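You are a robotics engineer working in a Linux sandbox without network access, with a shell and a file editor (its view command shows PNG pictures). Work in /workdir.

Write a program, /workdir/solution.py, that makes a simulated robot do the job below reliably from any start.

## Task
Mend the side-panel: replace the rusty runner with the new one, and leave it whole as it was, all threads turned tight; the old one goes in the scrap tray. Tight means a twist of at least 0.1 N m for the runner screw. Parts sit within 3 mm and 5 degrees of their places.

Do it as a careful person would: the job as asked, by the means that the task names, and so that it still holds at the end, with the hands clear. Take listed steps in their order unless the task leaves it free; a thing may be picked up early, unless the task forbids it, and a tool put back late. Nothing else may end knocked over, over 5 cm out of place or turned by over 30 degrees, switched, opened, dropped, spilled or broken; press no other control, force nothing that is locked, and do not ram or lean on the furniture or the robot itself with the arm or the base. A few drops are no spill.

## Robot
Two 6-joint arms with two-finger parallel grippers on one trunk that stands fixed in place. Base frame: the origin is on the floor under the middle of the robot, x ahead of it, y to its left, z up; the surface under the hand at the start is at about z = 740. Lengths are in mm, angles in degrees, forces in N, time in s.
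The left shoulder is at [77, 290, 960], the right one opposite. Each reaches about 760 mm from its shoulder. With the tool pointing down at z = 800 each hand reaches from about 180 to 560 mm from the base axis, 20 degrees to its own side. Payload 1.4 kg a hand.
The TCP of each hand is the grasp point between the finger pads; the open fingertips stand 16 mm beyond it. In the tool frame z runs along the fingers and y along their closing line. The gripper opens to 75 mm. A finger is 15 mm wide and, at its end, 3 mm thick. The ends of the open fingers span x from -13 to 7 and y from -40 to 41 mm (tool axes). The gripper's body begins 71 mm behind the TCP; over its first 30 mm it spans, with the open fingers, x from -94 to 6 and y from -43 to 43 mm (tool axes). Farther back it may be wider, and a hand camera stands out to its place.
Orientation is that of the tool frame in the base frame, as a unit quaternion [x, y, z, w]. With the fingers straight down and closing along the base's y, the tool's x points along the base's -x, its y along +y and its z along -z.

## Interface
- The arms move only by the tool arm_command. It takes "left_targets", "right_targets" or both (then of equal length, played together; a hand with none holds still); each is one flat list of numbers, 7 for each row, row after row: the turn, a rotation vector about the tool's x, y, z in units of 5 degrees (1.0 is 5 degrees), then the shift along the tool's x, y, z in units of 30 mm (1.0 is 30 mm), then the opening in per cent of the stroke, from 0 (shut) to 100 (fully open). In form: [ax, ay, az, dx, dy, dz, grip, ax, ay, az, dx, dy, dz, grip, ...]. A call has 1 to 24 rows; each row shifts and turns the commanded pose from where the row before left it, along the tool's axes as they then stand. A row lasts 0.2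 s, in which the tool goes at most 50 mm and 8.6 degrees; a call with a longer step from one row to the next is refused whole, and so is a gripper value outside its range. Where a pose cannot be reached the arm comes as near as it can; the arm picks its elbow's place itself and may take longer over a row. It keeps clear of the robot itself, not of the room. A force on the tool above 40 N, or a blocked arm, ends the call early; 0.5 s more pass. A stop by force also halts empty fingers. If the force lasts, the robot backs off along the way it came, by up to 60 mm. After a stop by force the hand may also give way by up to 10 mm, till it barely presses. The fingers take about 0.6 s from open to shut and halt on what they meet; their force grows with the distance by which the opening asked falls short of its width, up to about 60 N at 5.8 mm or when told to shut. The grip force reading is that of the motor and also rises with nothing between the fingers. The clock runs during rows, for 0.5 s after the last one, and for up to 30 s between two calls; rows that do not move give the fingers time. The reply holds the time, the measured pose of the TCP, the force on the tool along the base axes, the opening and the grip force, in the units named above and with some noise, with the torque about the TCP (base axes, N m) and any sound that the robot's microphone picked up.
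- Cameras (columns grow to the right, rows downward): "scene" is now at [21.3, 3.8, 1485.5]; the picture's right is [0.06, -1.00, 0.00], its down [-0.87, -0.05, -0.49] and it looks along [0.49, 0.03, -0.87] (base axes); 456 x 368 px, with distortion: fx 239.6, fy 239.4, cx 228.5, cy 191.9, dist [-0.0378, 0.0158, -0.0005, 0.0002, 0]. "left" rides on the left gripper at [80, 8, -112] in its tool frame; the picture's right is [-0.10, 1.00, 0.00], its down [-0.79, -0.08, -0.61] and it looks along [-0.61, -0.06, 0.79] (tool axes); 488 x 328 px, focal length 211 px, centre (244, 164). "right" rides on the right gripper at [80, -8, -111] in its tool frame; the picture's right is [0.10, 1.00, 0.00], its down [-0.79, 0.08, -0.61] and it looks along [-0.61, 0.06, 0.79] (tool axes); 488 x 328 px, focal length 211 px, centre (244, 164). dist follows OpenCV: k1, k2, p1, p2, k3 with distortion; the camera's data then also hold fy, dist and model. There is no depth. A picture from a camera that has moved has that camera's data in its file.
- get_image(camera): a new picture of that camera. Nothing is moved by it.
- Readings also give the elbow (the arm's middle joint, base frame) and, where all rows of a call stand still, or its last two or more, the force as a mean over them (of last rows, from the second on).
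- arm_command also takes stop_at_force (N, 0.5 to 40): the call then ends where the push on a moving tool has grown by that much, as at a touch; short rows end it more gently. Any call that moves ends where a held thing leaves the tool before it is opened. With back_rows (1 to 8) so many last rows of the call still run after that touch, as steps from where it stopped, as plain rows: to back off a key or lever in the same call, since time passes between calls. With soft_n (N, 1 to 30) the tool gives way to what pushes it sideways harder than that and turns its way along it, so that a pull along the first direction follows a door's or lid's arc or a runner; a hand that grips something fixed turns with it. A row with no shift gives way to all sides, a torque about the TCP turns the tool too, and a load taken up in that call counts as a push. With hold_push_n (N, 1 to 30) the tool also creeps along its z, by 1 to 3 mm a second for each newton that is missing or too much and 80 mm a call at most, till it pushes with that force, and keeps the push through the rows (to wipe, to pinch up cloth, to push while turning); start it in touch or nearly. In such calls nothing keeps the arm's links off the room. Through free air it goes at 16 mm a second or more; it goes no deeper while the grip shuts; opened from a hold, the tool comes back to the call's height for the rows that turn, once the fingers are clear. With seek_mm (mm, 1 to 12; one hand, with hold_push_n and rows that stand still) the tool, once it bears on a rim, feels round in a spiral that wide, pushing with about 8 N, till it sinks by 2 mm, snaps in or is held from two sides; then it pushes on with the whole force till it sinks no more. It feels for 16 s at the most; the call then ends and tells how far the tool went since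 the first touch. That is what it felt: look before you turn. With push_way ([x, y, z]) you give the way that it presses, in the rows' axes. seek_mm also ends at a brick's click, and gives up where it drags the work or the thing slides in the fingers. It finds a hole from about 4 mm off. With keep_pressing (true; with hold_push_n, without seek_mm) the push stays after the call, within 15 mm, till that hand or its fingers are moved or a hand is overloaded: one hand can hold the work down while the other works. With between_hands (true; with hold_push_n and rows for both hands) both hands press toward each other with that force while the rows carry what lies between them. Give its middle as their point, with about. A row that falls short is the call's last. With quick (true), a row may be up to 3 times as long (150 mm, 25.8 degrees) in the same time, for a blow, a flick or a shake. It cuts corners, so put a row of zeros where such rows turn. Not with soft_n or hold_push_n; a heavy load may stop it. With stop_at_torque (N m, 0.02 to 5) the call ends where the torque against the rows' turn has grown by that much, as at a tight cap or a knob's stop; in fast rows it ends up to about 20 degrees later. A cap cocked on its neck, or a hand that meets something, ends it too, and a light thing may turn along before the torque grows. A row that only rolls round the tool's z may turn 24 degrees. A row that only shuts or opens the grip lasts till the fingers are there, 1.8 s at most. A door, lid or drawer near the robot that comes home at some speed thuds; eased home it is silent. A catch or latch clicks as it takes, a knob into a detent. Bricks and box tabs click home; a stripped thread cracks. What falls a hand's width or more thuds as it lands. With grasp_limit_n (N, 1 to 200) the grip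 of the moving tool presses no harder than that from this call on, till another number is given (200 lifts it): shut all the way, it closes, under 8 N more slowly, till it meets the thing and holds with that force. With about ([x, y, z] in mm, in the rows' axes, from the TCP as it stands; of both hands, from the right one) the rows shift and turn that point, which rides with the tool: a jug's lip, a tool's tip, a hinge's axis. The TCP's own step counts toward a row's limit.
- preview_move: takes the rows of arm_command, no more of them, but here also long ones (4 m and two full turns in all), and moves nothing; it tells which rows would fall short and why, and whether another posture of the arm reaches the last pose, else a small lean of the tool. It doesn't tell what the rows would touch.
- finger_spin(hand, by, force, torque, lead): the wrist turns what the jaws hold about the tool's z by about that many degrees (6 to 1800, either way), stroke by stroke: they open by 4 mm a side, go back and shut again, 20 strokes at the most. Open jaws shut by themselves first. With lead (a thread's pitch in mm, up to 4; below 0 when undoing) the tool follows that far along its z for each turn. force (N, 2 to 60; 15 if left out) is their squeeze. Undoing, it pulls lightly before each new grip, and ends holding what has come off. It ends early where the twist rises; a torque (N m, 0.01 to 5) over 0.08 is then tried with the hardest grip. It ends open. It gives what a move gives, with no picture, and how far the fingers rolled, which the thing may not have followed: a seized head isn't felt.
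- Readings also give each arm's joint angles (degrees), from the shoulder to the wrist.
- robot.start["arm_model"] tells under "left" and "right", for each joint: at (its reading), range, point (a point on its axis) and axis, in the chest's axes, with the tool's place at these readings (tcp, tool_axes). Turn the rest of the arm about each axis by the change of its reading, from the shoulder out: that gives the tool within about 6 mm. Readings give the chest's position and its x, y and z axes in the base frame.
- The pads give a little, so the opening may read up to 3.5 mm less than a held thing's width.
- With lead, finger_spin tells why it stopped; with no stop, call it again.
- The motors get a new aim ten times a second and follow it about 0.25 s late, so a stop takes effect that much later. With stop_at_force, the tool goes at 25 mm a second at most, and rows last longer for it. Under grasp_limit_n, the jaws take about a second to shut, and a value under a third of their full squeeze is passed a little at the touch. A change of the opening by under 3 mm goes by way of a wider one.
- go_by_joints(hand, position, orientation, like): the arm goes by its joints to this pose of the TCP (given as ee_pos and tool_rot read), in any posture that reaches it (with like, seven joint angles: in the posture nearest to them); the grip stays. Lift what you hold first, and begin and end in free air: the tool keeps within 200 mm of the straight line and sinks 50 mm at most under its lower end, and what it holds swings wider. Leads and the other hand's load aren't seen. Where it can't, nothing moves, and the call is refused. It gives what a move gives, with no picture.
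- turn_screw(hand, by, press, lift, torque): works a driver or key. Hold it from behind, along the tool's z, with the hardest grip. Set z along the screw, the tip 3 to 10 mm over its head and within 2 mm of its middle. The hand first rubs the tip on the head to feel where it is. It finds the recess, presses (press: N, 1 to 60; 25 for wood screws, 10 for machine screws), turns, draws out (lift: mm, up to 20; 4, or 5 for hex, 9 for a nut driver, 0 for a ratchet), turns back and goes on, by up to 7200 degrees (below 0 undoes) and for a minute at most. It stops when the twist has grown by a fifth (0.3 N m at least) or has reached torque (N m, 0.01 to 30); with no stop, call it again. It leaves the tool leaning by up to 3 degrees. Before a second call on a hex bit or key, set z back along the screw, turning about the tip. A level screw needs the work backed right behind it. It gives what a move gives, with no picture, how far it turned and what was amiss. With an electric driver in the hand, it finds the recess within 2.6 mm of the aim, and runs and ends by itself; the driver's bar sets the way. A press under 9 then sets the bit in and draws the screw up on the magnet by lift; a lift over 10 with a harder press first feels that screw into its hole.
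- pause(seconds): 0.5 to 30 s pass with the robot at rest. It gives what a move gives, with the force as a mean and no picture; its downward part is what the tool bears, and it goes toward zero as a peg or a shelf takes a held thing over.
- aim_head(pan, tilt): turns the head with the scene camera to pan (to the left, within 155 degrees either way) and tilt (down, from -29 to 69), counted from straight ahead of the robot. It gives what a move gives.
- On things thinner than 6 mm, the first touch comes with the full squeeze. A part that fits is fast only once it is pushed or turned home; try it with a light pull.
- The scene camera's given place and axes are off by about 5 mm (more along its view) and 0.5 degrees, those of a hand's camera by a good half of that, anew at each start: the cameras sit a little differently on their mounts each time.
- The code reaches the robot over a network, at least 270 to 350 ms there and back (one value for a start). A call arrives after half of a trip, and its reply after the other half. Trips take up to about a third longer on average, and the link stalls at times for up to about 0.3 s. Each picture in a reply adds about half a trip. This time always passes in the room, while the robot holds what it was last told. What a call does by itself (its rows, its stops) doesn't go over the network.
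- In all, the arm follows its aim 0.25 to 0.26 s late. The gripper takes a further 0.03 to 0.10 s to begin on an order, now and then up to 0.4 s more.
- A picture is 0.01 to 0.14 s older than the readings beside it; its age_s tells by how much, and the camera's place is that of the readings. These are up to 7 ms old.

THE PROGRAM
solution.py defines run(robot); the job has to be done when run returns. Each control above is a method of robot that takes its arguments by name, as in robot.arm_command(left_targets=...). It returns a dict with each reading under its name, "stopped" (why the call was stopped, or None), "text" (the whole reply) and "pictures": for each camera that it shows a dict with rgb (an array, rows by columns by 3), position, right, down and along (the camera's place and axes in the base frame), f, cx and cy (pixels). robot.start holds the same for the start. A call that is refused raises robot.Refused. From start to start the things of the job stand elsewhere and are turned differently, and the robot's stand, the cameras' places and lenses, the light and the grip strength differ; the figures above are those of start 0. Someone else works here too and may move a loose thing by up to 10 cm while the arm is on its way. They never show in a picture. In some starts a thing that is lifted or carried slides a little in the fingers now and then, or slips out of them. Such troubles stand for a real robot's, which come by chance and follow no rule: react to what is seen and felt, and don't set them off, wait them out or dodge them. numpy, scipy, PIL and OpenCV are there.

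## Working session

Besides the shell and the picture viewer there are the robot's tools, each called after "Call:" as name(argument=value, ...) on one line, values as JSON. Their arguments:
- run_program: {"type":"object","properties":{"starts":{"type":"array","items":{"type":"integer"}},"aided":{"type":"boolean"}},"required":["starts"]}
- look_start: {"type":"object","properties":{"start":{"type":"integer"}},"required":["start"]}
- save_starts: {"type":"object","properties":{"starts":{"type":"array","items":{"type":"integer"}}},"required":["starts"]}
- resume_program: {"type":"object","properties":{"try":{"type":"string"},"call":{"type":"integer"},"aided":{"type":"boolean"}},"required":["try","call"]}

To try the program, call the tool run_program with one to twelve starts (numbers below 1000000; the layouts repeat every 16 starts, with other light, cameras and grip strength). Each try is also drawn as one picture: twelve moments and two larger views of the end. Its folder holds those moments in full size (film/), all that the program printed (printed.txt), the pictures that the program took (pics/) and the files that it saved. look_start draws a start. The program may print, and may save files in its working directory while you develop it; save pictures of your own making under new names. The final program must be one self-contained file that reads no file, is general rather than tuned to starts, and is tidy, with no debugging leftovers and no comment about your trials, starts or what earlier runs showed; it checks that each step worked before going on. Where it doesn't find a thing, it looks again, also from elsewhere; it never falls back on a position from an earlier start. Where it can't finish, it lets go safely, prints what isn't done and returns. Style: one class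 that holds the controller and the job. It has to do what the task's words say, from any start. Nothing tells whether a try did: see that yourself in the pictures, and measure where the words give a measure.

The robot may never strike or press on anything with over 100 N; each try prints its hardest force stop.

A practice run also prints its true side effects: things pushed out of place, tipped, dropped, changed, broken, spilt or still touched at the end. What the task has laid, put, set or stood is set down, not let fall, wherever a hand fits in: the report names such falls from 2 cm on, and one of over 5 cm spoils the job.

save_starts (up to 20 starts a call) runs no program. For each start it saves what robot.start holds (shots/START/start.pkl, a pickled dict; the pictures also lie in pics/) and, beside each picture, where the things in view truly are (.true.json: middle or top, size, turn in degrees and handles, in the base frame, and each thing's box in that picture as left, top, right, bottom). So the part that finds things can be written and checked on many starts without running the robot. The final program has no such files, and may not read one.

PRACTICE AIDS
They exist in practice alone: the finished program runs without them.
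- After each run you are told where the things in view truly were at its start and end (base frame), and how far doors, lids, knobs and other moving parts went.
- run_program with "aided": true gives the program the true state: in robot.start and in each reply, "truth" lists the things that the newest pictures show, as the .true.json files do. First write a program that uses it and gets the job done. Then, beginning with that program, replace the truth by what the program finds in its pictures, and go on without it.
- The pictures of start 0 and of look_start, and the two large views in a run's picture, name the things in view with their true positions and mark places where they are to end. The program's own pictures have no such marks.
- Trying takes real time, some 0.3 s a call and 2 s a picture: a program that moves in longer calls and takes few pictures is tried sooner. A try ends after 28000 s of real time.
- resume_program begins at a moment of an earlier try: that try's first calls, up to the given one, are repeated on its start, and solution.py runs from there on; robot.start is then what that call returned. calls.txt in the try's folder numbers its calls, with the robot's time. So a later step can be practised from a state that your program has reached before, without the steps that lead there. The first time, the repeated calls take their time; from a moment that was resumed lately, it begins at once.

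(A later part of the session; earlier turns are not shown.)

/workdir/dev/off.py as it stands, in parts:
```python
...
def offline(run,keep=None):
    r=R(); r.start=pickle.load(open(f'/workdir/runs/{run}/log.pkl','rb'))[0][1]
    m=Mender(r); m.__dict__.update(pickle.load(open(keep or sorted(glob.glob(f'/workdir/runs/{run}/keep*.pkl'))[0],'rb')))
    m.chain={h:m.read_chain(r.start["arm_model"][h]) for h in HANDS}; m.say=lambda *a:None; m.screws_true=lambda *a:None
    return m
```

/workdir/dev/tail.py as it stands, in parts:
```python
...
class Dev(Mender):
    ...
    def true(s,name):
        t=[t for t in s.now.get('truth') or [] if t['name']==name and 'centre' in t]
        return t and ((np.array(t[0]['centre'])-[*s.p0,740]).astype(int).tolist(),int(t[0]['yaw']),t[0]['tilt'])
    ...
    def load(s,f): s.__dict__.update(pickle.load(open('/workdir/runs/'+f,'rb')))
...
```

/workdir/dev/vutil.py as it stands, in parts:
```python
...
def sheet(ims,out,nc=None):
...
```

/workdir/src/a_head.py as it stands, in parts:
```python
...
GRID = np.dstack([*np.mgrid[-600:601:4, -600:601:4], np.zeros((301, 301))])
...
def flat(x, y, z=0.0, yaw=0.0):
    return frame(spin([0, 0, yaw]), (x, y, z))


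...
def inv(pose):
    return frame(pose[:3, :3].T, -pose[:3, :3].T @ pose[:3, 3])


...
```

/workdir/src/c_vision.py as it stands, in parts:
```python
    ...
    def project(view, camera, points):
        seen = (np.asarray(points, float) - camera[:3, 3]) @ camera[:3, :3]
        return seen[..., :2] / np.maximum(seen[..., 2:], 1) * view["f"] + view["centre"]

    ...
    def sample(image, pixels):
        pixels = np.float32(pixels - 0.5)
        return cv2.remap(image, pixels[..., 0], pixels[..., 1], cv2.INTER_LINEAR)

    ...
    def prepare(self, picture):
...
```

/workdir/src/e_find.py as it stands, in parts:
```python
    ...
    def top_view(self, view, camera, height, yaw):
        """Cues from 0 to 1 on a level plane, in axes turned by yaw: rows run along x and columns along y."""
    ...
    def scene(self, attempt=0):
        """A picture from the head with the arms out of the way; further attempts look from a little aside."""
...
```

```bash
cd /workdir; cat src/g_fallen.py src/h_runners.py src/i_job.py
```

```text
    # ------------------------------------------------------------------ fallen screws

    def overlook(self, place, known):
        """Views down on a place from three sides, each with how screw-like it looks where no known screw is."""
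        def viewing(hand, turn, lean):
            return placed(pointing(self.bearing(hand, place) + turn, lean), CORNER + (1.3 * lean - 28, 0, 0), (*place[:2], 70))

        views = []
        hand = max(HANDS, key=lambda hand: min(self.ease(hand, [viewing(hand, 0, 14)]), 15) + (hand == "left"))
        for turn in (0, -50, 50):
            poses = [viewing(hand, turn, lean) for lean in (0, 7, 14, 22, 30, 38)]
            poses = [pose for pose in poses if self.ease(hand, [pose]) > 3]
            if poses:
                self.go_over(hand, poses[0], 50)
                views.append(self.glints(self.look(hand), known))
        return views

    def glints(self, view, known):
        """The view with a cue for bare metal: grey, rich in detail and unlike what lies round it."""
        light, warmth = np.moveaxis(view["looks"], 2, 0)
        around = self.prepare_looks(cv2.medianBlur(view["rgb"], 19))
        grey = np.clip(1.5 - 4 * (warmth - np.percentile(around[~view["mask"], 1], 15)), 0, 1)
        odd = np.clip(np.maximum(np.abs(light - around[..., 0]) / 0.35, (around[..., 1] - warmth) / 0.45), 0, 1)
        detail = np.sqrt(np.maximum(cv2.cornerMinEigenVal(light.copy(), 3), 0))
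        others = self.masked(view, [carry(inv(view["camera"]), screw_solids(pose)[1]) for pose in known], 1)
        return {**view, "glints": np.float32(grey * (0.4 * odd + detail / (detail + 0.1)) * ~others["mask"]),
                "open": cv2.erode(np.float32(~view["mask"]), np.ones((21, 21)), borderValue=0)}

    def screw_kernel(self, view, place, pose):
        """A kernel that compares the inside of a screw's outline with its surroundings."""
        inside, middle = np.zeros((180, 180), np.uint8), self.project(view, view["camera"], place)
        for solid in screw_solids(flat(*place) @ pose):
            pixels = 4 * (self.project(view, view["camera"], solid) - middle) + 90
            cv2.fillConvexPoly(inside, cv2.convexHull(np.int32(np.clip(pixels, 0, 180))), 1)
        ring = cv2.dilate(inside, cv2.getStructuringElement(cv2.MORPH_ELLIPSE, (33, 33))) - inside
        kernel = inside / inside.sum() - 0.7 * ring / max(ring.sum(), 1)
        return 16 * cv2.resize(kernel, (45, 45), interpolation=cv2.INTER_AREA)

    def match_screw(self, views, middle, half, turn):
        """The score and the pose of the screw, lying or upright, that fits the views best in a small square."""
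        side = np.linspace(-half, half, 31)
        places = np.dstack([*np.meshgrid(side + middle[0], side + middle[1]), np.zeros((31, 31))])
        places[..., 2] = self.ground(places, -1.7)
        sunk, middle = places.copy(), np.median(places, axis=(0, 1))
        for hole in PANEL_HOLES + STAND_HOLES:
            sunk[np.linalg.norm(places - hole, axis=2) < 2.5, 2] += loose_in(hole) - SHANK - STANDING[2, 3]
        poses = [(flat(0, 0, 0, yaw) @ LYING, places) for yaw in range(0, 360, turn)] + [(STANDING, sunk)]
        scores, seen = np.zeros((len(poses), 31, 31)), np.zeros((31, 31))
        for view in views:
            pixels = self.project(view, view["camera"], places)
            shown = self.sample(view["open"], pixels) > 0.99
            if shown.any():
                low, high = np.maximum(np.int32(pixels[shown].min(0)) - 30, 0), np.int32(pixels[shown].max(0)) + 30
                seen += shown
                for score, (pose, at) in zip(scores, poses):
                    match = cv2.filter2D(view["glints"][low[1]:high[1], low[0]:high[0]], -1, self.screw_kernel(view, middle, pose))
                    score += shown * self.sample(match, self.project(view, view["camera"], at) - low)
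        scores *= (self.ground(places, 3) < places[..., 2] + 3) / np.maximum(seen, 2)
        kind, *at = np.unravel_index(scores.argmax(), scores.shape)
        return scores.max(), flat(*poses[kind][1][tuple(at)]) @ poses[kind][0]

    def known_screws(self, misses):
        """The screws in their holes and in the jig's corners, and what twice proved to be no screw."""
        corners = [in_hole((74 * x, 161 * y, 20.2), -3) for x in (-1, 1) for y in (-1, 1)]
        wrong = [one for one, other in combinations(misses, 2) if np.linalg.norm((one - other)[:3, 3]) < 4]
        return [in_hole(hole, out) for hole, out in self.screws.items()] + corners + wrong

    def find_screw(self, near, known):
        """The pose of a fallen screw and the views that show it; looks about a place first, then farther round."""
        around = [np.array([x, y, 0]) for x in (-140, -20, 100) for y in range(-200, 341, 135)]
        for place in [near] + sorted(around, key=lambda place: np.linalg.norm(place - near)):
            for _ in range(2):
                views = self.overlook(place, known)
                cells = [place[:2] + cell for cell in product(range(-60, 61, 30), repeat=2)]
                score, screw = max((self.match_screw(views, cell, 15, 20) for cell in cells), key=lambda match: match[0])
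                self.say("screw?", place, round(score, 2), carry(screw, (0, 0, 7)), screw[2, 2], self.screws_true(screw[:2, 3]))
                if score < 0.3:
                    break
                moved, place = np.linalg.norm((screw[:3, 3] - place)[:2]), carry(screw, (0, 0, 7))
                if moved < 35:
                    score, screw = self.match_screw(views, place, 4, 5)
                    if score > 0.38:
                        return screw, views
                    break
        raise Failed("a fallen screw was not found")

    def screw_grips(self, screw, turns, shifts=((0, 0),)):
        """The ways to grip a loose screw, as (cost, hand, pose): best across its head, else from end to end or askew."""
        grips, lowest = [], carry(screw, (0, 0, SHANK + 1.6))[2] - 5.6
        for turn, shift, lean in product(turns, shifts, LEANS):
            across = turn % 180 == 0 or screw[2, 2] > 0.5
            middle = carry(screw, (0, 0, SHANK + 1.6 if across else 7))
            pose = placed(pointing(yaw_of(screw) + turn, lean), PAD + (*shift, 0), middle)
            pose = raised(pose, lowest - carry(pose, [CORNER, (-5, 0, 16)])[:, 2].min())
            room = next((room for room in (3, 1.5, 0) if self.clearance(raised(pose, 3), 18 if across else 22, room) > 0), None)
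            for hand in HANDS if room is not None else ():
                margin = self.ease(hand, [pose, raised(pose, 55)])
                cost = 10 * (not across) + abs(wrap(4 * turn)) / 12 + 2 * np.hypot(*shift) + 4 * (3 - room) + max(0, 6 - margin)
                grips += [(cost, hand, pose)] * int(margin > 0)
        return sorted(grips, key=lambda grip: grip[0])

    def plan_rescue(self, screw, hole):
        """The hand, its pose at a fallen screw and the one in which it lets go, and whether that is in the hole.

        Gripped with the fingers leaning one way, a lying screw comes upright as they lean the other way.
        Where they can't, it is first laid where they can.
        """
        def righting(screw, grips):
            """The best (cost, hand, grip, goal) that stands this screw in the hole."""
            plans = [(60, None, None, None)]
            for cost, hand, grip in grips:
                held = inv(grip) @ screw
                for worse, rot in stances[hand]:
                    tilt = np.degrees(np.arccos(np.clip(rot[2] @ held[:3, 2], -1, 1)))
                    plans.append((cost + worse + tilt, hand, grip, placed(rot, held[:3, 3], hole)))
            return min(plans, key=lambda plan: plan[0])

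        stances = {hand: [] for hand in HANDS}
        for hand, turn, lean in product(HANDS, range(-100, 101, 25), LEANS):
            pose = placed(pointing(self.bearing(hand, hole) + turn, lean), PAD, np.add(hole, (0, 0, 10)))
            margin = self.ease(hand, [pose, raised(pose, 55)])
            if margin > 0 and self.clearance(pose, 20, 3) > 0:
                stances[hand].append((8 - min(margin, 8) + abs(turn) / 50, pose[:3, :3]))
        grips = self.screw_grips(screw, range(0, 360, 90))
        plans = [(*righting(screw, grips), True)]
        grips = grips or self.screw_grips(screw, range(0, 360, 15), ((0, 0), (-4, 0), (4, 0), (0, -3), (0, 3)))
        for rank, place in enumerate([np.add(hole, (-11 if hole[0] < 0 else 11, 0, 0)), (15, 110, RIM), (15, 0, RIM)]):
            if min(plan[0] for plan in plans) < (50 if rank else 20):
                break
            for laid in (flat(*place, yaw) @ LYING for yaw in range(0, 360, 30)):
                later = 14 + 5 * rank + righting(laid, self.screw_grips(laid, (0, 180)))[0]
                for cost, hand, grip in grips:
                    goal = laid @ inv(screw) @ grip
                    if self.clearance(raised(goal, 3), 22, 3) > 0 and self.ease(hand, [goal, raised(goal, 55)]) > 2:
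                        plans.append((later + cost / 2, hand, grip, goal, False))
                        break
        plans = [plan for plan in plans if plan[1]]
        if not plans:
            raise Failed("a fallen screw lies where the fingers can't get at it")
        self.say("rescue plan", [round(plan[0]) for plan in plans])
        return min(plans, key=lambda plan: plan[0])[1:]

    def rescue(self, near, spare):
        """Finds a fallen screw and stands it in a spare hole of the stand; gives the hole in which it then is."""
        misses = []
        for _ in range(14):
            known = self.known_screws(misses)
            screw, views = self.find_screw(near, known)
            for hole in PANEL_HOLES + STAND_HOLES:
                if hole not in self.screws and np.abs(screw - in_hole(hole, loose_in(hole))).max() < 3 and screw[2, 2] > 0.5:
                    self.screws[hole] = loose_in(hole)
                    return hole
            hand, grip, goal, upright = self.plan_rescue(screw, spare)
            self.say("rescue", hand, upright, [(round(yaw_of(p)), round(np.degrees(np.arcsin(-p[2, 0])))) for p in (grip, goal)])
            self.go_over(hand, grip, 22 if abs(grip[:3, 1] @ screw[:3, 2]) > 0.1 else 18)
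            for height in (30, 24):
                self.approach(hand, raised(grip, height))
                self.look(hand)
            self.settle(hand, raised(grip, 24), PAD, 1.0, 3)
            self.sink(hand, raised(grip, 24), 26)
            self.squeeze(hand, 0)
            held, near = inv(self.tool(hand)) @ screw, screw[:3, 3]
            self.say("gripped", self.gap(hand), carry(held, (0, 0, SHANK + 1.6)), self.ft(hand)[0], self.screws_true(near))
            if not (self.has_screw(hand) if upright else 2.5 < self.gap(hand) < 17):
                misses += [screw] * (self.gap(hand) < 2)
                self.release(hand, 20, (10, 25))
                continue
            held[1, 3] = (inv(grip) @ screw)[1, 3]
            goal = goal @ inv(grip) @ screw @ inv(held)
            self.laden.add(hand)
            try:
                self.follow(hand, [raised(self.tool(hand), height) for height in (8, 20, 35)])
                self.go_over(hand, goal)
                self.approach(hand, raised(goal, 16))
                self.look(hand)
                if upright:
                    self.approach(hand, raised(goal, 9))
                    self.look(hand)
                    self.put_screw(hand, goal, held[:3, 3], spare, 8)
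                else:
                    self.settle(hand, raised(goal, 16), PAD, 2, 2)
                    self.sink(hand, raised(goal, 16), 19)
                    self.release(hand, 22, (10, 25))
            except Slipped as slip:
                print(f"Looking for a screw: {slip}.")
            near = carry(self.tool(hand), PAD)
        raise Failed("a fallen screw could not be put back")

    # ------------------------------------------------------------------ runners

    def plan_grip(self, pose, goals):
        """The hand, its pose in the runner's frame and the goal that suit best, of (cost, pose) goals."""
        plans = []
        for hand, way, offset, lean in product(HANDS, (-90, 90), (-45, -20, 0, 20, 45), (10, 18, 26, 34)):
            grip = placed(pointing(way, lean), CORNER, (0, offset, 0))
            margin = self.ease(hand, [raised(pose, height) @ grip for height in (0, 60)])
            if margin < -3:
                continue
            fingers = np.abs(carry(pose, [(x, offset + y, 0) for x in (-36, 36) for y in (-12, 12)]))
            free = np.maximum(fingers[:, 0] - 85, fingers[:, 1] - 172).min() if pose[2, 3] < 10 else 10
            for cost, goal in goals:
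                least = min(margin, free, self.ease(hand, [raised(goal, height) @ grip for height in (0, 45)]))
                plans.append((min(least, 8) + 4 * min(least - 3, 0) - cost - abs(offset) / 20 - lean / 15, hand, grip, goal))
        if not plans:
            raise Failed("a runner is out of reach")
        self.say("plan", max(plans, key=lambda plan: plan[0])[:2])
        return max(plans, key=lambda plan: plan[0])[1:]

    def sweep(self, hand, start, goal):
        """Tool poses that take the held runner level from one pose to another, clear of the driver."""
        grip, balls = inv(self.held[hand]), np.array([(0, y, 0, 25) for y in range(-110, 111, 55)])

        def azimuth(pose):
            bearing = self.bearing(hand, (pose @ grip)[:3, 3])
            return bearing + wrap(yaw_of(pose @ grip) + 180 - bearing)

        first = np.array([*start[:2, 3], yaw_of(start)])
        last = np.array([*goal[:2, 3], yaw_of(start) + azimuth(goal) - azimuth(start)])
        plans = []
        for share, turned, back in product((0.5, 0.1, 0.9), (0.5, 0.1, 0.9), (0, 50, 100)):
            via = first + (last - first) * (share, share, turned) - (back, 0, 0)
            way = [flat(x, y, CRUISE, yaw) for x, y, yaw in (*np.linspace(first, via, 4), *np.linspace(via, last, 4)[1:])]
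            margin = min(self.ease(hand, [pose @ grip for pose in way]) + 15, *(self.room(pose, balls) for pose in way))
            plans.append((min(margin, 20) - back / 50 - abs(share - turned), way))
        self.say("sweep", max(plans, key=lambda plan: plan[0])[0])
        return [pose @ grip for pose in max(plans, key=lambda plan: plan[0])[1]]

    def take_runner(self, hand, body, pose, grip):
        """Grips a runner across its walls, a little above its underside; tells where it lay, or None if it isn't there."""
        self.go_over(hand, pose @ grip, 64)
        pose = self.locate_runner(self.look(hand), body, pose, spread_of(6, 6, 1.5, 0.6, 0.6, 3))
        if pose is None:
            return None
        self.approach(hand, raised(pose @ grip, 24))
        pose = self.locate_runner(self.look(hand), body, pose, spread_of(2, 2, 1, 0.4, 0.4, 1))
        if pose is None:
            return None
        self.settle(hand, raised(pose @ grip, 19), CORNER, 1.5)
        self.sink(hand, raised(pose @ grip, 19), 14)
        self.say("landed", apart(inv(pose) @ self.tool(hand) @ inv(grip)), self.ft(hand)[0])
        self.follow(hand, [], 0, grasp_limit_n=200)
        self.say("gripped", self.gap(hand), apart(inv(pose) @ self.tool(hand) @ inv(grip)), self.ft(hand)[0])
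        if not 38 < self.gap(hand) < 50:
            self.follow(hand, [self.lifted(hand)], 64)
            return None
        self.held[hand], self.hidden = inv(self.tool(hand)) @ pose, []
        self.held[hand][1, 3] = 0
        self.follow(hand, [raised(self.tool(hand), height) for height in (6, 14, 24)])
        return pose

    def scrap_old_runner(self):
        seat = flat(*SEAT)
        tray = raised(self.find("scrap tray", 18, TRAY_STENCIL, 520, 180, 0.3), 4)
        hand, grip, goal = self.plan_grip(seat, [(0, tray), (0, tray @ flat(0, 0, 0, 180))])
        if self.take_runner(hand, RUSTY, seat, grip) is None:
            raise Failed("the rusty runner could not be gripped")
        self.on_panel = []
        self.look(hand)
        self.say("lifted", self.gap(hand), self.true("rusty runner"))
        self.travel(hand, self.sweep(hand, seat, goal))
        self.look(hand)
        view = self.prepare(self.call("get_image", camera="scene")["pictures"]["scene"])
        again = self.spot(view, self.from_base @ view["given"], 18, TRAY_STENCIL, np.linalg.norm(GRID - tray[:3, 3], axis=2) < 150, 180)
        self.say("tray again", again[1], apart(again[0]), self.gap(hand), self.true("rusty runner"))
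        pose = goal @ inv(self.held[hand])
        self.settle(hand, raised(pose, 32), carry(self.held[hand], [(0, -120, 0), (0, 120, 0)]), 3.5)
        self.sink(hand, raised(pose, 32), 37)
        self.say("in tray", apart(self.tool(hand) @ self.held[hand]), self.ft(hand)[0], self.true("rusty runner"))
        self.release(hand, 60, (8, 20, 40, 60))
        self.look(hand)
        self.say("let go", self.true("rusty runner"), self.true("scrap tray"))

    @staticmethod
    def hole_miss(pose):
        """How far a runner's holes lie from the panel's, at the most."""
        return np.linalg.norm((carry(pose, [(0, y, 0) for y in SCREW_YS]) - PANEL_HOLES)[:, :2], axis=1).max()

    def runner_at(self, hand, guess):
        """Looks for the new runner where it should lie; gives its pose or None."""
        self.hidden = runner_solids(guess)
        body = NEW_ON_PANEL if guess[2, 3] > 10 else NEW_ON_TABLE
        return self.locate_runner(self.look(hand), body, guess, spread_of(3, 3, 1, 0.3, 0.3, 1.5))

    def ease_in(self, hand):
        """Works the held runner into its pocket: tilted, so that one edge drops in and slides to a corner."""
        def holding(x, y, z, tilt):
            edge = frame(spin([0, tilt, 0]), SEAT + (x + 22.5, y, z))
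            return edge @ flat(-22.5, 0) @ inv(self.held[hand])

        def slide(*step, **options):
            way = np.linspace(at, at + step, int(np.abs(step).max() / 4) + 3)[1:]
            self.follow(hand, [holding(*station) for station in way], lag=self.lag[hand], **options)
            at[:] += step
            at[2] += np.clip(0.8 * (self.force(hand)[2] - 3.5), -1.5, 3)
            self.say("  slid", at, apart(inv(flat(*SEAT)) @ self.tool(hand) @ self.held[hand]), self.ft(hand)[0], self.true("runner"))
            return (self.tool(hand) @ self.held[hand])[:2, 3] - SEAT[:2]

        def shove(way):
            place = slide(*11 * way, 0, 0)
            for _ in range(5):
                arrived = place @ way > -0.8
                place = slide(*4.5 * way, 0, 0)
                if arrived:
                    break

        at = np.array([-3.5, 3.5, 9, 4])
        self.settle(hand, holding(*at), carry(self.held[hand], [(0, -120, 0), (0, 120, 0)]), 1.5, 3)
        slide(0, 0, -14, 0, grasp_limit_n=18)
        shove(np.array([0, -1]))
        at[1] = max(at[1], -9)
        shove(np.array([1, 0]))
        slide(0, 0, -2, -6)
        slide(-at[0], -at[1], 0, 2)
        slide(0, 0, 3, 0)

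    def lay_runner(self, hand, goal, seating):
        """Sets the held new runner down, in the pocket or at a lay-by."""
        body = NEW_ON_PANEL if goal[2, 3] else NEW_ON_TABLE
        self.approach(hand, raised(goal, 18) @ inv(self.held[hand]))
        seen = self.locate_runner(self.look(hand), body, self.tool(hand) @ self.held[hand], spread_of(1, 4, 1, 1, 0.3, 0.5))
        if seen is not None:
            self.held[hand] = inv(self.tool(hand)) @ seen
        if seating:
            self.ease_in(hand)
        else:
            self.approach(hand, raised(goal, 9) @ inv(self.held[hand]))
            self.sink(hand, raised(goal, 9) @ inv(self.held[hand]), 14, grasp_limit_n=18)
        self.release(hand, 60, (8, 20, 40, 60))

    def lay_bys(self):
        """Places, each with a cost, at which to change grip: askew on the panel, or on the bare table before it."""
        askew = [(15 + abs(y) / 20, flat(-40, y, RIM, yaw)) for yaw in (-20, 20) for y in (-40, 0, 40)]
        before = [flat(-145, y, 0, yaw) for yaw in (-8, 8) for y in (-240, -180, -120, -40, 40)]
        footprint = np.dstack([*np.mgrid[-32:33:8, -136:137:8], np.zeros((9, 35))])
        return askew + [(20, pose) for pose in before if self.on_grid(self.bare, carry(pose, footprint)).mean() > 0.97]

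    def seat_new_runner(self):
        """Lays the new runner over the panel's holes, by way of a lay-by where one grip can't turn it so far."""
        seat, pose = flat(*SEAT), None
        for _ in range(7):
            if pose is None:
                pose = self.find("new runner", 6, RUNNER_STENCIL, 430, 360, 0.15)
                if abs(pose[0, 3]) < 85 and abs(pose[1, 3]) < 172:
                    pose = raised(self.find("new runner", 35, RUNNER_STENCIL, 200, 360, 0.1), RIM)
            hand, grip, goal = self.plan_grip(pose, [(0, seat)] + self.lay_bys())
            self.say("goal", apart(goal), apart(grip))
            pose = self.take_runner(hand, NEW_ON_TABLE if pose[2, 3] < 10 else NEW_ON_PANEL, pose, grip)
            if pose is None:
                continue
            self.travel(hand, self.sweep(hand, pose, goal))
            self.say("carried", self.gap(hand), self.true("runner"))
            self.lay_runner(hand, goal, goal is seat)
            pose = self.runner_at(hand, goal)
            self.say("lies", pose is not None and (apart(inv(seat) @ pose), self.hole_miss(pose)), self.true("runner"))
            if goal is seat and pose is not None and self.hole_miss(pose) < 1.8:
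                self.on_panel, self.hidden = runner_boxes(MIRROR, SEAT), []
                return
        raise Failed("the new runner is not in its pocket")

    # ------------------------------------------------------------------ the job

    def calibrate(self, hand):
        """Shows the jig to a hand's camera from several sides."""
        hole = max(PANEL_HOLES, key=lambda hole: self.ease(hand, [self.pinching(hand, hole, 20)]))
        self.go_over(hand, raised(self.pinching(hand, hole, 20), 110), 20)
        self.look(hand)
        for turn in (-45, 45):
            self.travel(hand, [raised(self.pinching(hand, hole, 25, turn), 55)])
            self.look(hand)

    def begin(self):
        for hand in HANDS:
            if not self.find_mount(hand, self.robot.start["pictures"][hand]):
                self.say("NO MOUNT", hand)
        self.survey()
        for hand in HANDS:
            self.calibrate(hand)
```

```bash
cd /workdir; cat dev/tail.py dev/e15.py dev/e17.py dev/ed.py dev/off.py dev/det3.py dev/vw.py dev/vutil.py dev/sh1.py; ls runs shots | head -120
```

```text
import pickle, time
np.set_printoptions(precision=2,suppress=True,linewidth=200)
class Dev(Mender):
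    def __init__(s,robot):
        s.log=[('start',robot.start)]; s.out=open('out.txt','w'); s.n=0; s.truth={}; s.views=[]; s.t0=time.time()
        Mender.__init__(s,robot); s.note(robot.start); s.p0=s.truth.get('oak side-panel',{}).get('centre',[0,0])[:2]
    def note(s,r):
        for t in r.get('truth') or []:
            if 'centre' in t:
                o=s.truth.get(t['name'])
                if o and 'screw' not in t['name'][-5:] and 'runner' not in t['name'] and np.abs(np.subtract(o['centre'],t['centre'])).max()>2: s.say('MOVED',t['name'],o['centre'],t['centre'])
                if o and t['name']=='runner' and not s.held and np.abs(np.subtract(o['centre'],t['centre'])).max()>8: s.say('MOVED',t['name'],o['centre'],t['centre'])
                s.truth[t['name']]=t
    def call(s,name,**k):
        s.n+=1; r=Mender.call(s,name,**k); s.log.append((name,r)); s.note(r)
        if r.get('stopped'): s.say('STOPPED',r['stopped'][:110])
        for l in r.get('text','').splitlines():
            if 'sound' in l.lower() or 'heard' in l.lower(): s.say('SOUND',l[:150])
        return r
    def say(s,*a): print(f"#{s.n} t={s.now['time_s']:.0f}",*a,file=s.out,flush=True)
    def take_in(s,h,*a,**k):
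        v=Mender.take_in(s,h,*a,**k); s.views.append(dict(state=s.state.copy(),n=s.n,hand=h,camera=v['camera'],tool=s.tool(h),score=v['score'],rgb=v['rgb'],gap=s.gap(h)))
        if s.loud or not v['found'] or v['score'][2]: s.say('look',h[0],'%.0f/%d w%g'%v['score'],v['found'],v['step'].round(1))
        return v
    loud=False
    def screws_true(s,near=None):
        T=[((np.array(t['centre'])-[*s.p0,740]).astype(int).tolist(),int(t['yaw']),t['tilt']) for t in s.now.get('truth') or [] if t['name']=='runner screw']
        return T if near is None else [t for t in T if np.hypot(t[0][0]-near[0],t[0][1]-near[1])<20]
    def true(s,name):
        t=[t for t in s.now.get('truth') or [] if t['name']==name and 'centre' in t]
        return t and ((np.array(t[0]['centre'])-[*s.p0,740]).astype(int).tolist(),int(t[0]['yaw']),t[0]['tilt'])
    def keep(s):
        "snapshot of the controller for a resumed run"
        pickle.dump({k:v for k,v in s.__dict__.items() if k not in('robot','log','out','views','now','t0')},open(f'keep{s.n}.pkl','wb')); s.say('KEEP')
    def load(s,f): s.__dict__.update(pickle.load(open('/workdir/runs/'+f,'rb')))
    def ft(s,h): return np.array(s.now[h+'_ft_force']),np.array(s.now[h+'_wrist_torque'])
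def run(robot):
    m=Dev(robot)
    try: job(m)
    except Failed as e: print('FAILED',e); m.say('FAILED',e)
    finally: pickle.dump(m.log,open('log.pkl','wb')); pickle.dump(m.views,open('views.pkl','wb')); print('real s',round(time.time()-m.t0))
def setup(m):
    m.state[:2]=m.truth['oak side-panel']['centre'][:2]
    for h in HANDS: m.find_mount(h,m.robot.start['pictures'][h]); m.take_in(h,m.robot.start['pictures'][h])
def steps(m):
    S=[m.begin]+[lambda h=h:m.turn_screw(h,1,6.35) for h in PANEL_HOLES]
    S+=[lambda a=a,b=b:m.move_screw(a,b) for a,b in zip(PANEL_HOLES,STAND_HOLES)]
    S+=[m.scrap_old_runner,m.seat_new_runner]
    S+=[lambda k=k:m.move_screw(STAND_HOLES[k],PANEL_HOLES[k]) for k in(2,0,1)]
    S+=[lambda k=k:m.tighten_screw(PANEL_HOLES[k]) for k in(0,1,2)]
    return S+[lambda:[m.park(h) for h in HANDS]]
def job(m):
    m.stage=0
    #LOAD
    for f in steps(m)[m.stage:]:
        m.say('=== STAGE',m.stage); f(); m.stage+=1; m.keep()
def job(m):
    m.begin()
    rng=np.random.default_rng(int(m.now['left_ee_pos'][0]*10)); shots=[]
    def truths(): return [np.array(t['centre'])-[*m.p0,740] for t in m.now.get('truth') or [] if t['name']=='runner screw']
    def ground(p):
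        B=np.array(jig_boxes()+m.on_panel); ok=(B[:,0]<=p[0])&(B[:,3]>=p[0])&(B[:,1]<=p[1])&(B[:,4]>=p[1])
        return B[ok,5].max() if ok.any() else -1.0
    def loose(near):
        T=[t for t in truths() if min([np.hypot(*(t-h)[:2]) for h in m.screws]+[99])>4 and np.hypot(*(t-near)[:2])<150]
        return min(T,key=lambda t:np.hypot(*(t-near)[:2])) if T else None
    def views(hand,p):
        "pictures of a fallen screw"
        m.follow(hand,[m.lifted(hand)],50); last=None; got=[]
        for k,(turn,h,back) in enumerate(((0,75,30),(-50,60,25),(50,60,25))):
            az=m.bearing(hand,p)+turn
            for lean in (0,7,14,22,30):
                pose=flat(p[0],p[1],h,az)@placed(pointing(0,lean),CORNER,(back-lean*1.2,0,0))
                if m.ease(hand,[pose])>3: break
            else: continue
            m.travel(hand,[pose]); v=m.look(hand); t=loose(p)
            got.append(dict(rgb=v['rgb'],camera=v['camera'],f=v['f'],centre=v['centre'],mask=v['mask'],found=v['found'],lean=lean))
            if t is not None:
                p=last=t; info=[x for x in m.now['truth'] if x['name']=='runner screw' and np.allclose(np.array(x['centre'])-[*m.p0,740],t)][0]
        if last is not None: shots.append(dict(views=got,true=last,info=info,screws=dict(m.screws),hand=hand,n=m.n)); pickle.dump(shots,open('shots.pkl','wb')); m.say('SHOT',last,info['tilt'],info['yaw'])
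        return last
    def spot():
        u=rng.random(); R=m.truth['runner']; rp=flat(R['centre'][0]-m.p0[0],R['centre'][1]-m.p0[1],0,R['yaw'])
        if u<.3: return np.array([rng.uniform(-45,45),225+rng.uniform(-6,6),STAND])
        if u<.5: return np.array([-25+rng.uniform(-4,4),rng.choice([-40,-30,40,55,70]),FLOOR])
        if u<.65: return carry(rp,(rng.uniform(-60,60),rng.uniform(-4,4),1))
        if u<.85: return np.array([rng.uniform(-60,60),rng.choice([188,192]),0]) if u<.75 else np.array([-110,rng.uniform(120,230),0])
        return np.array([15,rng.uniform(-60,130),RIM]) if u<.93 else np.array([rng.uniform(-40,30),140,RIM])
    def drop(hand):
        for _ in range(20):
            p=spot(); pose=m.pinching(hand,p,18)
            if m.ease(hand,[pose,raised(pose,60)])>5: break
        h=rng.choice([12,18,25,35,50]); m.go_over(hand,pose); m.follow(hand,[raised(pose,max(h,0))]); m.say('DROP',p,h,m.gap(hand))
        m.squeeze(hand,20); return p
    for hole,stand in zip(PANEL_HOLES[::-1],STAND_HOLES[::-1]):
        if m.now['time_s']>760: break
        m.turn_screw(hole,1,6.35); m.keep()
        hand,lean=m.plan_carrying([hole,stand])
        try:
            for a,b in ((hole,stand),(stand,hole))[:2 if hole[1]>100 else 0]: m.move_screw(a,b)
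            if m.take_screw(hand,lean,hole,0) is None: continue
            p=drop(hand)
        except Failed as e:
            m.say('FAILED',e); p=m.tool(hand)[:3,3]
        while m.now['time_s']<860:
            p=views(hand,p)
            if p is None: break
            ok=False
            for k in range(3):
                g=max(ground(p),p[2]-6); opts=[(m.ease(h,[m.pinching(h,p,l,t)]),h,l,t) for h in HANDS for l in (14,22) for t in ((0,-50,50)[k],)]
                if abs(p[0]+25)<22 and abs(p[1])<125: opts=[(m.ease(h,[m.pinching(h,p,l,t)]),h,l,t) for h in HANDS for l in (14,22) for t in (-m.bearing(h,p)+(0,-25,25)[k],)]
                _,hand,l,t=max(opts); q=(p[0],p[1],g)
                m.go_over(hand,m.pinching(hand,q,l,t),24); m.approach(hand,raised(m.pinching(hand,q,l,t),22)); m.look(hand); m.approach(hand,raised(m.pinching(hand,q,l,t),14)); m.sink(hand,raised(m.pinching(hand,q,l,t),14),14)
                m.follow(hand,[],0); m.say('repick',m.gap(hand)); m.follow(hand,[raised(m.tool(hand),u) for u in (10,25,40)])
                if m.gap(hand)>3: ok=True; break
                m.follow(hand,[m.lifted(hand)],40); m.look(hand); t=loose(p)
                if t is not None: p=t
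            if not ok: break
            p=drop(hand)
    for h in HANDS: m.park(h)
def sub(f,a,b,n=1):
    f='/workdir/src/'+f; s=open(f).read(); assert s.count(a)>=1,(f,a); open(f,'w').write(s.replace(a,b,n))
def between(f,a,b,new):
    f='/workdir/src/'+f; s=open(f).read(); i=s.index(a); j=s.index(b,i) if b else len(s); open(f,'w').write(s[:i]+new+s[j:])
# offline controller from a snapshot
import sys,time,glob; sys.path.insert(0,'/workdir/dev')
from vutil import *
exec(''.join(open(f).read() for f in sorted(glob.glob('/workdir/src/[a-x]_*.py'))))
class R: pass
def offline(run,keep=None):
    r=R(); r.start=pickle.load(open(f'/workdir/runs/{run}/log.pkl','rb'))[0][1]
    m=Mender(r); m.__dict__.update(pickle.load(open(keep or sorted(glob.glob(f'/workdir/runs/{run}/keep*.pkl'))[0],'rb')))
    m.chain={h:m.read_chain(r.start["arm_model"][h]) for h in HANDS}; m.say=lambda *a:None; m.screws_true=lambda *a:None
    return m
from off import *
for s in sys.argv[1:]:
    m=offline(f'023_start{s}')
    for k,sh in enumerate(pickle.load(open(f'/workdir/runs/023_start{s}/shots.pkl','rb'))):
        t0=time.time(); m.screws=dict(sh['screws']); known=m.known_screws([])
        V=[m.glints({**v,'looks':m.prepare_looks(v['rgb'])},known) for v in sh['views']]
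        res=sorted((m.match_screw(V,sh['true'][:2]+c+[6,-4],15,20) for c in product(range(-60,61,30),repeat=2)),key=lambda r:-r[0])
        d=lambda r:np.hypot(*(carry(r[1],(0,0,7))-sh['true'])[:2]); bad=[r for r in res if d(r)>16][0]
        sc,pose=m.match_screw(V,carry(res[0][1],(0,0,7)),4,5); t1=time.time()
        try:
            hand,grip,goal,up=m.plan_rescue(pose,STAND_HOLES[2]); pl=(hand,up,[(round(yaw_of(p)),round(np.degrees(np.arcsin(-p[2,0])))) for p in (grip,goal)],goal[:2,3].round(),round(np.degrees(np.arccos((goal@inv(grip)@pose)[2,2]))))
        except Failed as e: pl=e
        print(s,k,sh['true'],'%.2f'%sc,(carry(pose,(0,0,7))-sh['true']).round(1),'up' if pose[2,2]>.9 else round(yaw_of(pose)),'false %.2f'%bad[0],'t %.0f %.0f'%(t1-t0,time.time()-t1),pl,flush=True)
import sys; sys.path.insert(0,'/workdir/dev')
from vutil import *
# vw.py run scale halfw halfh n1 n2 ... : crops about the fingertips of the views taken at these calls (a:b = range)
V=pickle.load(open(f'/workdir/runs/{sys.argv[1]}/views.pkl','rb')); k=float(sys.argv[2]); w,h=int(sys.argv[3]),int(sys.argv[4]); ims=[]
for a in sys.argv[5:]:
    lo,hi=(a.split(':')+[a])[:2]
    for v in V:
        if int(lo)<=v['n']<=int(hi):
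            im=v['rgb'][max(0,136-h):136+h,max(0,244-w):244+w]; im=cv2.resize(im,None,fx=k,fy=k,interpolation=cv2.INTER_CUBIC)
            cv2.putText(im,f"{v['n']}{v['hand'][0]}",(3,14),0,.5,(0,255,0),1); ims.append(im)
sheet(ims,'/workdir/view/a.png')
import numpy as np, cv2, json, pickle, glob
from PIL import Image
from scipy.spatial.transform import Rotation as Rot
np.set_printoptions(precision=2,suppress=True,linewidth=200)
def load(f):
    d=json.load(open(f[:-4]+'.json')); d['rgb']=np.array(Image.open(f).convert('RGB')); return d
def campose(d):
    R=np.array([d['right'],d['down'],d['along']],float).T; u,_,vt=np.linalg.svd(R)
    return np.array(d['position'],float),u@vt
def proj(d,P,pose=None):
    c,R=pose or campose(d); X=(np.asarray(P,float)-c)@R
    return X[...,:2]/X[...,2:]*d['f']+[d['cx'],d['cy']]
def sheet(ims,out,nc=None):
    w=max(i.shape[1] for i in ims);h=max(i.shape[0] for i in ims)
    nc=nc or max(1,min(len(ims),2000//w)); nr=-(-len(ims)//nc)
    W=np.zeros((h*nr,w*nc,3),np.uint8)
    for k,i in enumerate(ims):
        if i.ndim==2: i=np.dstack([i]*3)
        W[h*(k//nc):h*(k//nc)+i.shape[0],w*(k%nc):w*(k%nc)+i.shape[1]]=i
    Image.fromarray(W).save(out)
import sys; sys.path.insert(0,'/workdir/dev')
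from vutil import *
ims=[]
for s in sys.argv[1:]:
    S=pickle.load(open(f'runs/023_start{s}/shots.pkl','rb'))
    for k,sh in enumerate(S):
        for v in sh['views'][:3]:
            c=v['camera']; p=(sh['true']-c[:3,3])@c[:3,:3]; u=p[:2]/p[2]*v['f']+v['centre']
            im=cv2.getRectSubPix(v['rgb'],(54,44),(float(u[0]),float(u[1]))); im=cv2.resize(im,None,fx=4,fy=4,interpolation=cv2.INTER_CUBIC)
            cv2.putText(im,f"{s}.{k} d{p[2]:.0f} t{sh['info']['tilt']}",(3,14),0,.45,(0,255,0),1); ims.append(im)
sheet(ims,'view/a.png',9)
runs:
002_start1
003_start1
004_start0
005_start0
006_start0
006_start2
007_start0
008_start0
009_start0
009_start1
009_start2
010_start0
011_start0
012_start0
013_start0
014_start0
015_start18
015_start20
015_start22
015_start23
015_start24
015_start25
015_start26
015_start29
015_start30
015_start31
016_start0
017_start32
017_start33
017_start37
017_start42
018_start32
019_start32
020_start32
021_start51
021_start53
021_start54
021_start56
021_start57
021_start58
021_start61
021_start62
022_start56
022_start57
022_start58
022_start62
023_start51
023_start56
023_start57
023_start62

shots:
0
1
10
11
12
13
14
15
2
3
4
5
6
7
8
9
```

```bash
cd /workdir; python3 -c "
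import json,glob
for s in (0,3):
    f=glob.glob(f'shots/{s}/pics/*scene.true.json')[0]; d=json.load(open(f))
    for t in (d if isinstance(d,list) else d.get('things',d)): print(t)
"; grep -E "STAGE|FAILED|plan|goal|sweep|scrap|tray|lies" runs/021_start53/out.txt | cut -c1-170 | head -70; grep -h MOVED runs/0[12]*/out.txt | cut -c1-140 | head -30
```

```text
{'name': 'runner', 'centre': [450.0, -258.0, 746.0], 'size': [250.0, 45.0, 13.0], 'yaw': 176.0, 'tilt': 0, 'foot_top_z': [740.0, 753.0], 'box': [302, 186, 317, 225]}
{'name': 'runner screw', 'centre': [415.0, 85.0, 765.0], 'size': [11.0, 11.0, 15.0], 'yaw': -90.0, 'tilt': 0, 'foot_top_z': [758.0, 773.0]}
{'name': 'runner screw', 'centre': [415.0, -10.0, 765.0], 'size': [11.0, 11.0, 15.0], 'yaw': -90.0, 'tilt': 0, 'foot_top_z': [758.0, 773.0]}
{'name': 'runner screw', 'centre': [415.0, -105.0, 765.0], 'size': [11.0, 11.0, 15.0], 'yaw': -90.0, 'tilt': 0, 'foot_top_z': [758.0, 773.0]}
{'name': 'rusty runner', 'centre': [415.0, -20.0, 773.0], 'size': [250.0, 45.0, 13.0], 'yaw': -90.0, 'tilt': 0, 'foot_top_z': [767.0, 780.0], 'box': [205, 184, 279, 201]}
{'name': 'scrap tray', 'top': [433.0, 336.0, 744.0], 'size': [284.0, 94.0], 'yaw': 6.0}
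{'name': 'oak side-panel', 'centre': [440.0, -20.0, 766.0], 'size': [300.0, 126.0, 34.0], 'yaw': -90.0, 'tilt': 0, 'foot_top_z': [749.0, 783.0], 'box': [197, 168, 287, 207]}
{'name': 'scrap tray', 'centre': [433.0, 336.0, 754.0], 'size': [290.0, 100.0, 28.0], 'yaw': 6.0, 'tilt': 0, 'foot_top_z': [740.0, 768.0], 'box': [121, 152, 156, 226]}
{'name': 'electric cross screwdriver', 'centre': [591.0, -21.0, 899.0], 'size': [42.0, 42.0, 134.0], 'yaw': -111.0, 'tilt': 0, 'foot_top_z': [832.0, 966.0], 'box': [238, 108, 256, 144]}
{'name': 'cross screwdriver', 'centre': [394.0, -402.0, 755.0], 'size': [204.0, 34.0, 31.0], 'yaw': -34.0, 'tilt': 0, 'foot_top_z': [740.0, 771.0], 'handles': [[347.0, -371.0, 755.0]], 'box': [337, 187, 363, 230]}
{'name': 'tool block', 'centre': [590.0, -21.0, 775.0], 'size': [105.0, 70.0, 70.0], 'yaw': -111.0, 'tilt': 0, 'foot_top_z': [740.0, 810.0], 'box': [228, 135, 261, 169]}
{'name': 'runner', 'centre': [425.0, -237.0, 746.0], 'size': [250.0, 45.0, 13.0], 'yaw': 0.0, 'tilt': 0, 'foot_top_z': [740.0, 753.0], 'box': [283, 184, 300, 225]}
{'name': 'runner screw', 'centre': [415.0, 85.0, 765.0], 'size': [11.0, 11.0, 15.0], 'yaw': -90.0, 'tilt': 0, 'foot_top_z': [758.0, 773.0]}
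{'name': 'runner screw', 'centre': [415.0, -10.0, 765.0], 'size': [11.0, 11.0, 15.0], 'yaw': -90.0, 'tilt': 0, 'foot_top_z': [758.0, 773.0]}
{'name': 'runner screw', 'centre': [415.0, -105.0, 765.0], 'size': [11.0, 11.0, 15.0], 'yaw': -90.0, 'tilt': 0, 'foot_top_z': [758.0, 773.0]}
{'name': 'rusty runner', 'centre': [415.0, -20.0, 773.0], 'size': [250.0, 45.0, 13.0], 'yaw': -90.0, 'tilt': 0, 'foot_top_z': [767.0, 780.0], 'box': [209, 187, 270, 199]}
{'name': 'scrap tray', 'top': [441.0, 330.0, 744.0], 'size': [284.0, 94.0], 'yaw': -7.0}
{'name': 'oak side-panel', 'centre': [440.0, -20.0, 766.0], 'size': [300.0, 126.0, 34.0], 'yaw': -90.0, 'tilt': 0, 'foot_top_z': [749.0, 783.0], 'box': [203, 173, 277, 205]}
{'name': 'scrap tray', 'centre': [441.0, 330.0, 754.0], 'size': [290.0, 100.0, 28.0], 'yaw': -7.0, 'tilt': 0, 'foot_top_z': [740.0, 768.0], 'box': [136, 158, 173, 220]}
{'name': 'electric cross screwdriver', 'centre': [625.0, -115.0, 899.0], 'size': [42.0, 42.0, 134.0], 'yaw': -76.0, 'tilt': 0, 'foot_top_z': [832.0, 966.0], 'box': [259, 119, 271, 147]}
{'name': 'cross screwdriver', 'centre': [458.0, -381.0, 755.0], 'size': [204.0, 34.0, 31.0], 'yaw': -2.0, 'tilt': 0, 'foot_top_z': [740.0, 771.0], 'handles': [[402.0, -379.0, 755.0]], 'box': [318, 172, 331, 212]}
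{'name': 'tool block', 'centre': [624.0, -115.0, 775.0], 'size': [105.0, 70.0, 70.0], 'yaw': -76.0, 'tilt': 0, 'foot_top_z': [740.0, 810.0], 'box': [248, 142, 276, 167]}
#0 t=0 === STAGE 0
#16 t=39 === STAGE 1
#43 t=120 === STAGE 2
#72 t=205 === STAGE 3
#102 t=296 === STAGE 4
#123 t=341 === STAGE 5
#144 t=388 === STAGE 6
#172 t=445 === STAGE 7
#174 t=449 scrap tray 0.7318274 [ 22.54 356.03   0.     0.     0.   104.  ]
#174 t=449 plan (5.733333333333333, 'left')
#183 t=472 sweep 20.0
#186 t=479 tray again 0.5949877 [ 15.81 348.03   0.     0.     0.   100.  ] 44.2 ([12, 350, 74], 13, 1)
#189 t=490 in tray [ 22.32 356.64   2.61   0.16  -0.19 104.02] [-1.7 -0.3  2.6] ([22, 356, 10], 14, 0)
#192 t=493 === STAGE 8
#194 t=497 plan (-7.666666666666667, 'right')
#194 t=497 goal [-40.    0.   28.8   0.    0.   20. ] [  0.    -3.13  16.8  122.05 122.05 -10.68]
#202 t=519 sweep 20.0
#210 t=534 lies (array([-15.02,   1.2 ,   1.93,  -0.01,  -0.02,  20.25]), np.float64(51.630269000828704)) ([-40, 1, 35], -70, 0)
#210 t=534 plan (7.333333333333333, 'right')
#210 t=534 goal [-25.    0.   27.3   0.    0.    0. ] [   0.      3.13   16.8  -122.05  122.05   10.68]
#218 t=557 sweep 20.0
#236 t=589 lies (array([ 0.37, -0.25,  0.97, -0.05,  0.02,  0.04]), np.float64(0.4985277789756141)) ([-25, -1, 33], -90, 0)
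#236 t=589 === STAGE 9
#262 t=647 === STAGE 10
#283 t=693 === STAGE 11
#303 t=734 === STAGE 12
#343 t=852 === STAGE 13
#383 t=966 === STAGE 14
#427 t=1093 === STAGE 15
#201 t=492 MOVED oak side-panel [540.0, 80.0, 766.0] [540.0, 80.0, 771.0]
#203 t=495 MOVED oak side-panel [540.0, 80.0, 773.0] [542.0, 88.0, 773.0]
#231 t=554 MOVED runner [611.0, -330.0, 746.0] [515.0, -357.0, 746.0]
#21 t=55 MOVED runner [467.0, -252.0, 746.0] [391.0, -280.0, 746.0]
#21 t=54 MOVED runner [611.0, -316.0, 746.0] [628.0, -363.0, 746.0]
```

View /workdir/start0/pics/000_scene.png

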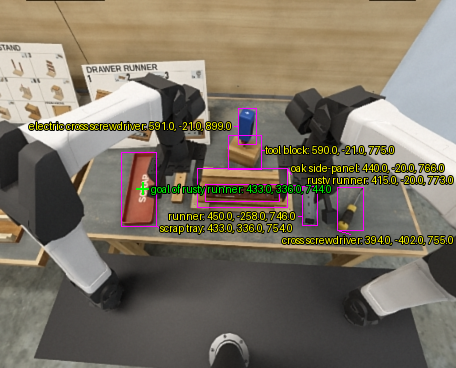

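```bash
cd /workdir; cat > dev/sc1.py <<'E'
from off import *
ims=[]
for s in (51,53,54,61):
    m=offline(f'021_start{s}'); L=pickle.load(open(f'/workdir/runs/021_start{s}/log.pkl','rb'))
    P=[(n,r) for n,(name,r) in enumerate(L) if name=='get_image' and 'scene' in r['pictures']]
    print(s,[n for n,_ in P])
    n,r=P[-1]; v=m.prepare(r['pictures']['scene']); cam=m.from_base@v['given']
    rgb=m.sample(v['rgb'],m.project(v,inv(flat(0,0,10))@cam,GRID)); c=m.top_view(v,cam,10,0)
    for im in (rgb,)+tuple(np.uint8(255*c[k]) for k in('dark','warm','red')): ims.append(cv2.resize(im[90:210,40:270][::-1,::-1],None,fx=2,fy=2))
sheet(ims,'/workdir/view/a.png',4)
E
cd dev; python3 sc1.py; timeout 100 python3 -W error det3.py 56 2>&1 | tail -8 | cut -c1-200
```

```text
51 [3, 166, 178, 186]
53 [3, 174, 186, 194]
54 [3, 164, 176, 184]
61 [3, 208, 220, 228, 234]
56 2 [  6. 216.  24.] 0.52 [ 0.7 -0.7 -0.4] -5 false 0.17 t 5 3 ('left', True, [(175, 41), (-87, -34)], array([ 35., 233.]), 0)
56 3 [-136.  -86.    6.] 0.60 [-0.  -0.5 -2.7] -55 false 0.49 t 5 2 ('left', True, [(125, 36), (-87, -34)], array([ 35., 232.]), 5)
56 4 [-40. 224.  24.] 0.53 [ 0.6 -0.7 -0.4] -5 false 0.19 t 5 3 ('left', True, [(175, 41), (-87, -34)], array([ 35., 233.]), 0)
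56 5 [  1. 219.  24.] 0.56 [ 1.2 -0.2 -0.4] -15 false 0.15 t 5 3 ('left', True, [(165, 41), (-87, -34)], array([ 35., 233.]), 1)
56 6 [-132.  -97.    6.] 0.65 [ 0.  -0.5 -2.7] 115 false 0.49 t 5 10 ('left', False, [(115, 1), (-90, 1)], array([ 46., 231.]), 74)
56 7 [ 43. 188.   4.] 0.60 [-1.2 -0.  -0.7] 165 false 0.21 t 5 7 ('left', False, [(75, 26), (-180, 26)], array([ 42., 225.]), 74)
56 8 [-28. -31.  33.] 0.70 [ 0.1 -0.6 -0.1] 165 false 0.30 t 5 8 ('left', False, [(165, 6), (-90, 6)], array([ 46., 230.]), 74)
56 9 [-30.  23.  33.] 0.80 [ 0.5  0.2 -0.1] 50 false 0.31 t 5 7 ('left', False, [(140, -4), (150, -4)], array([ 48., 224.]), 74)
```

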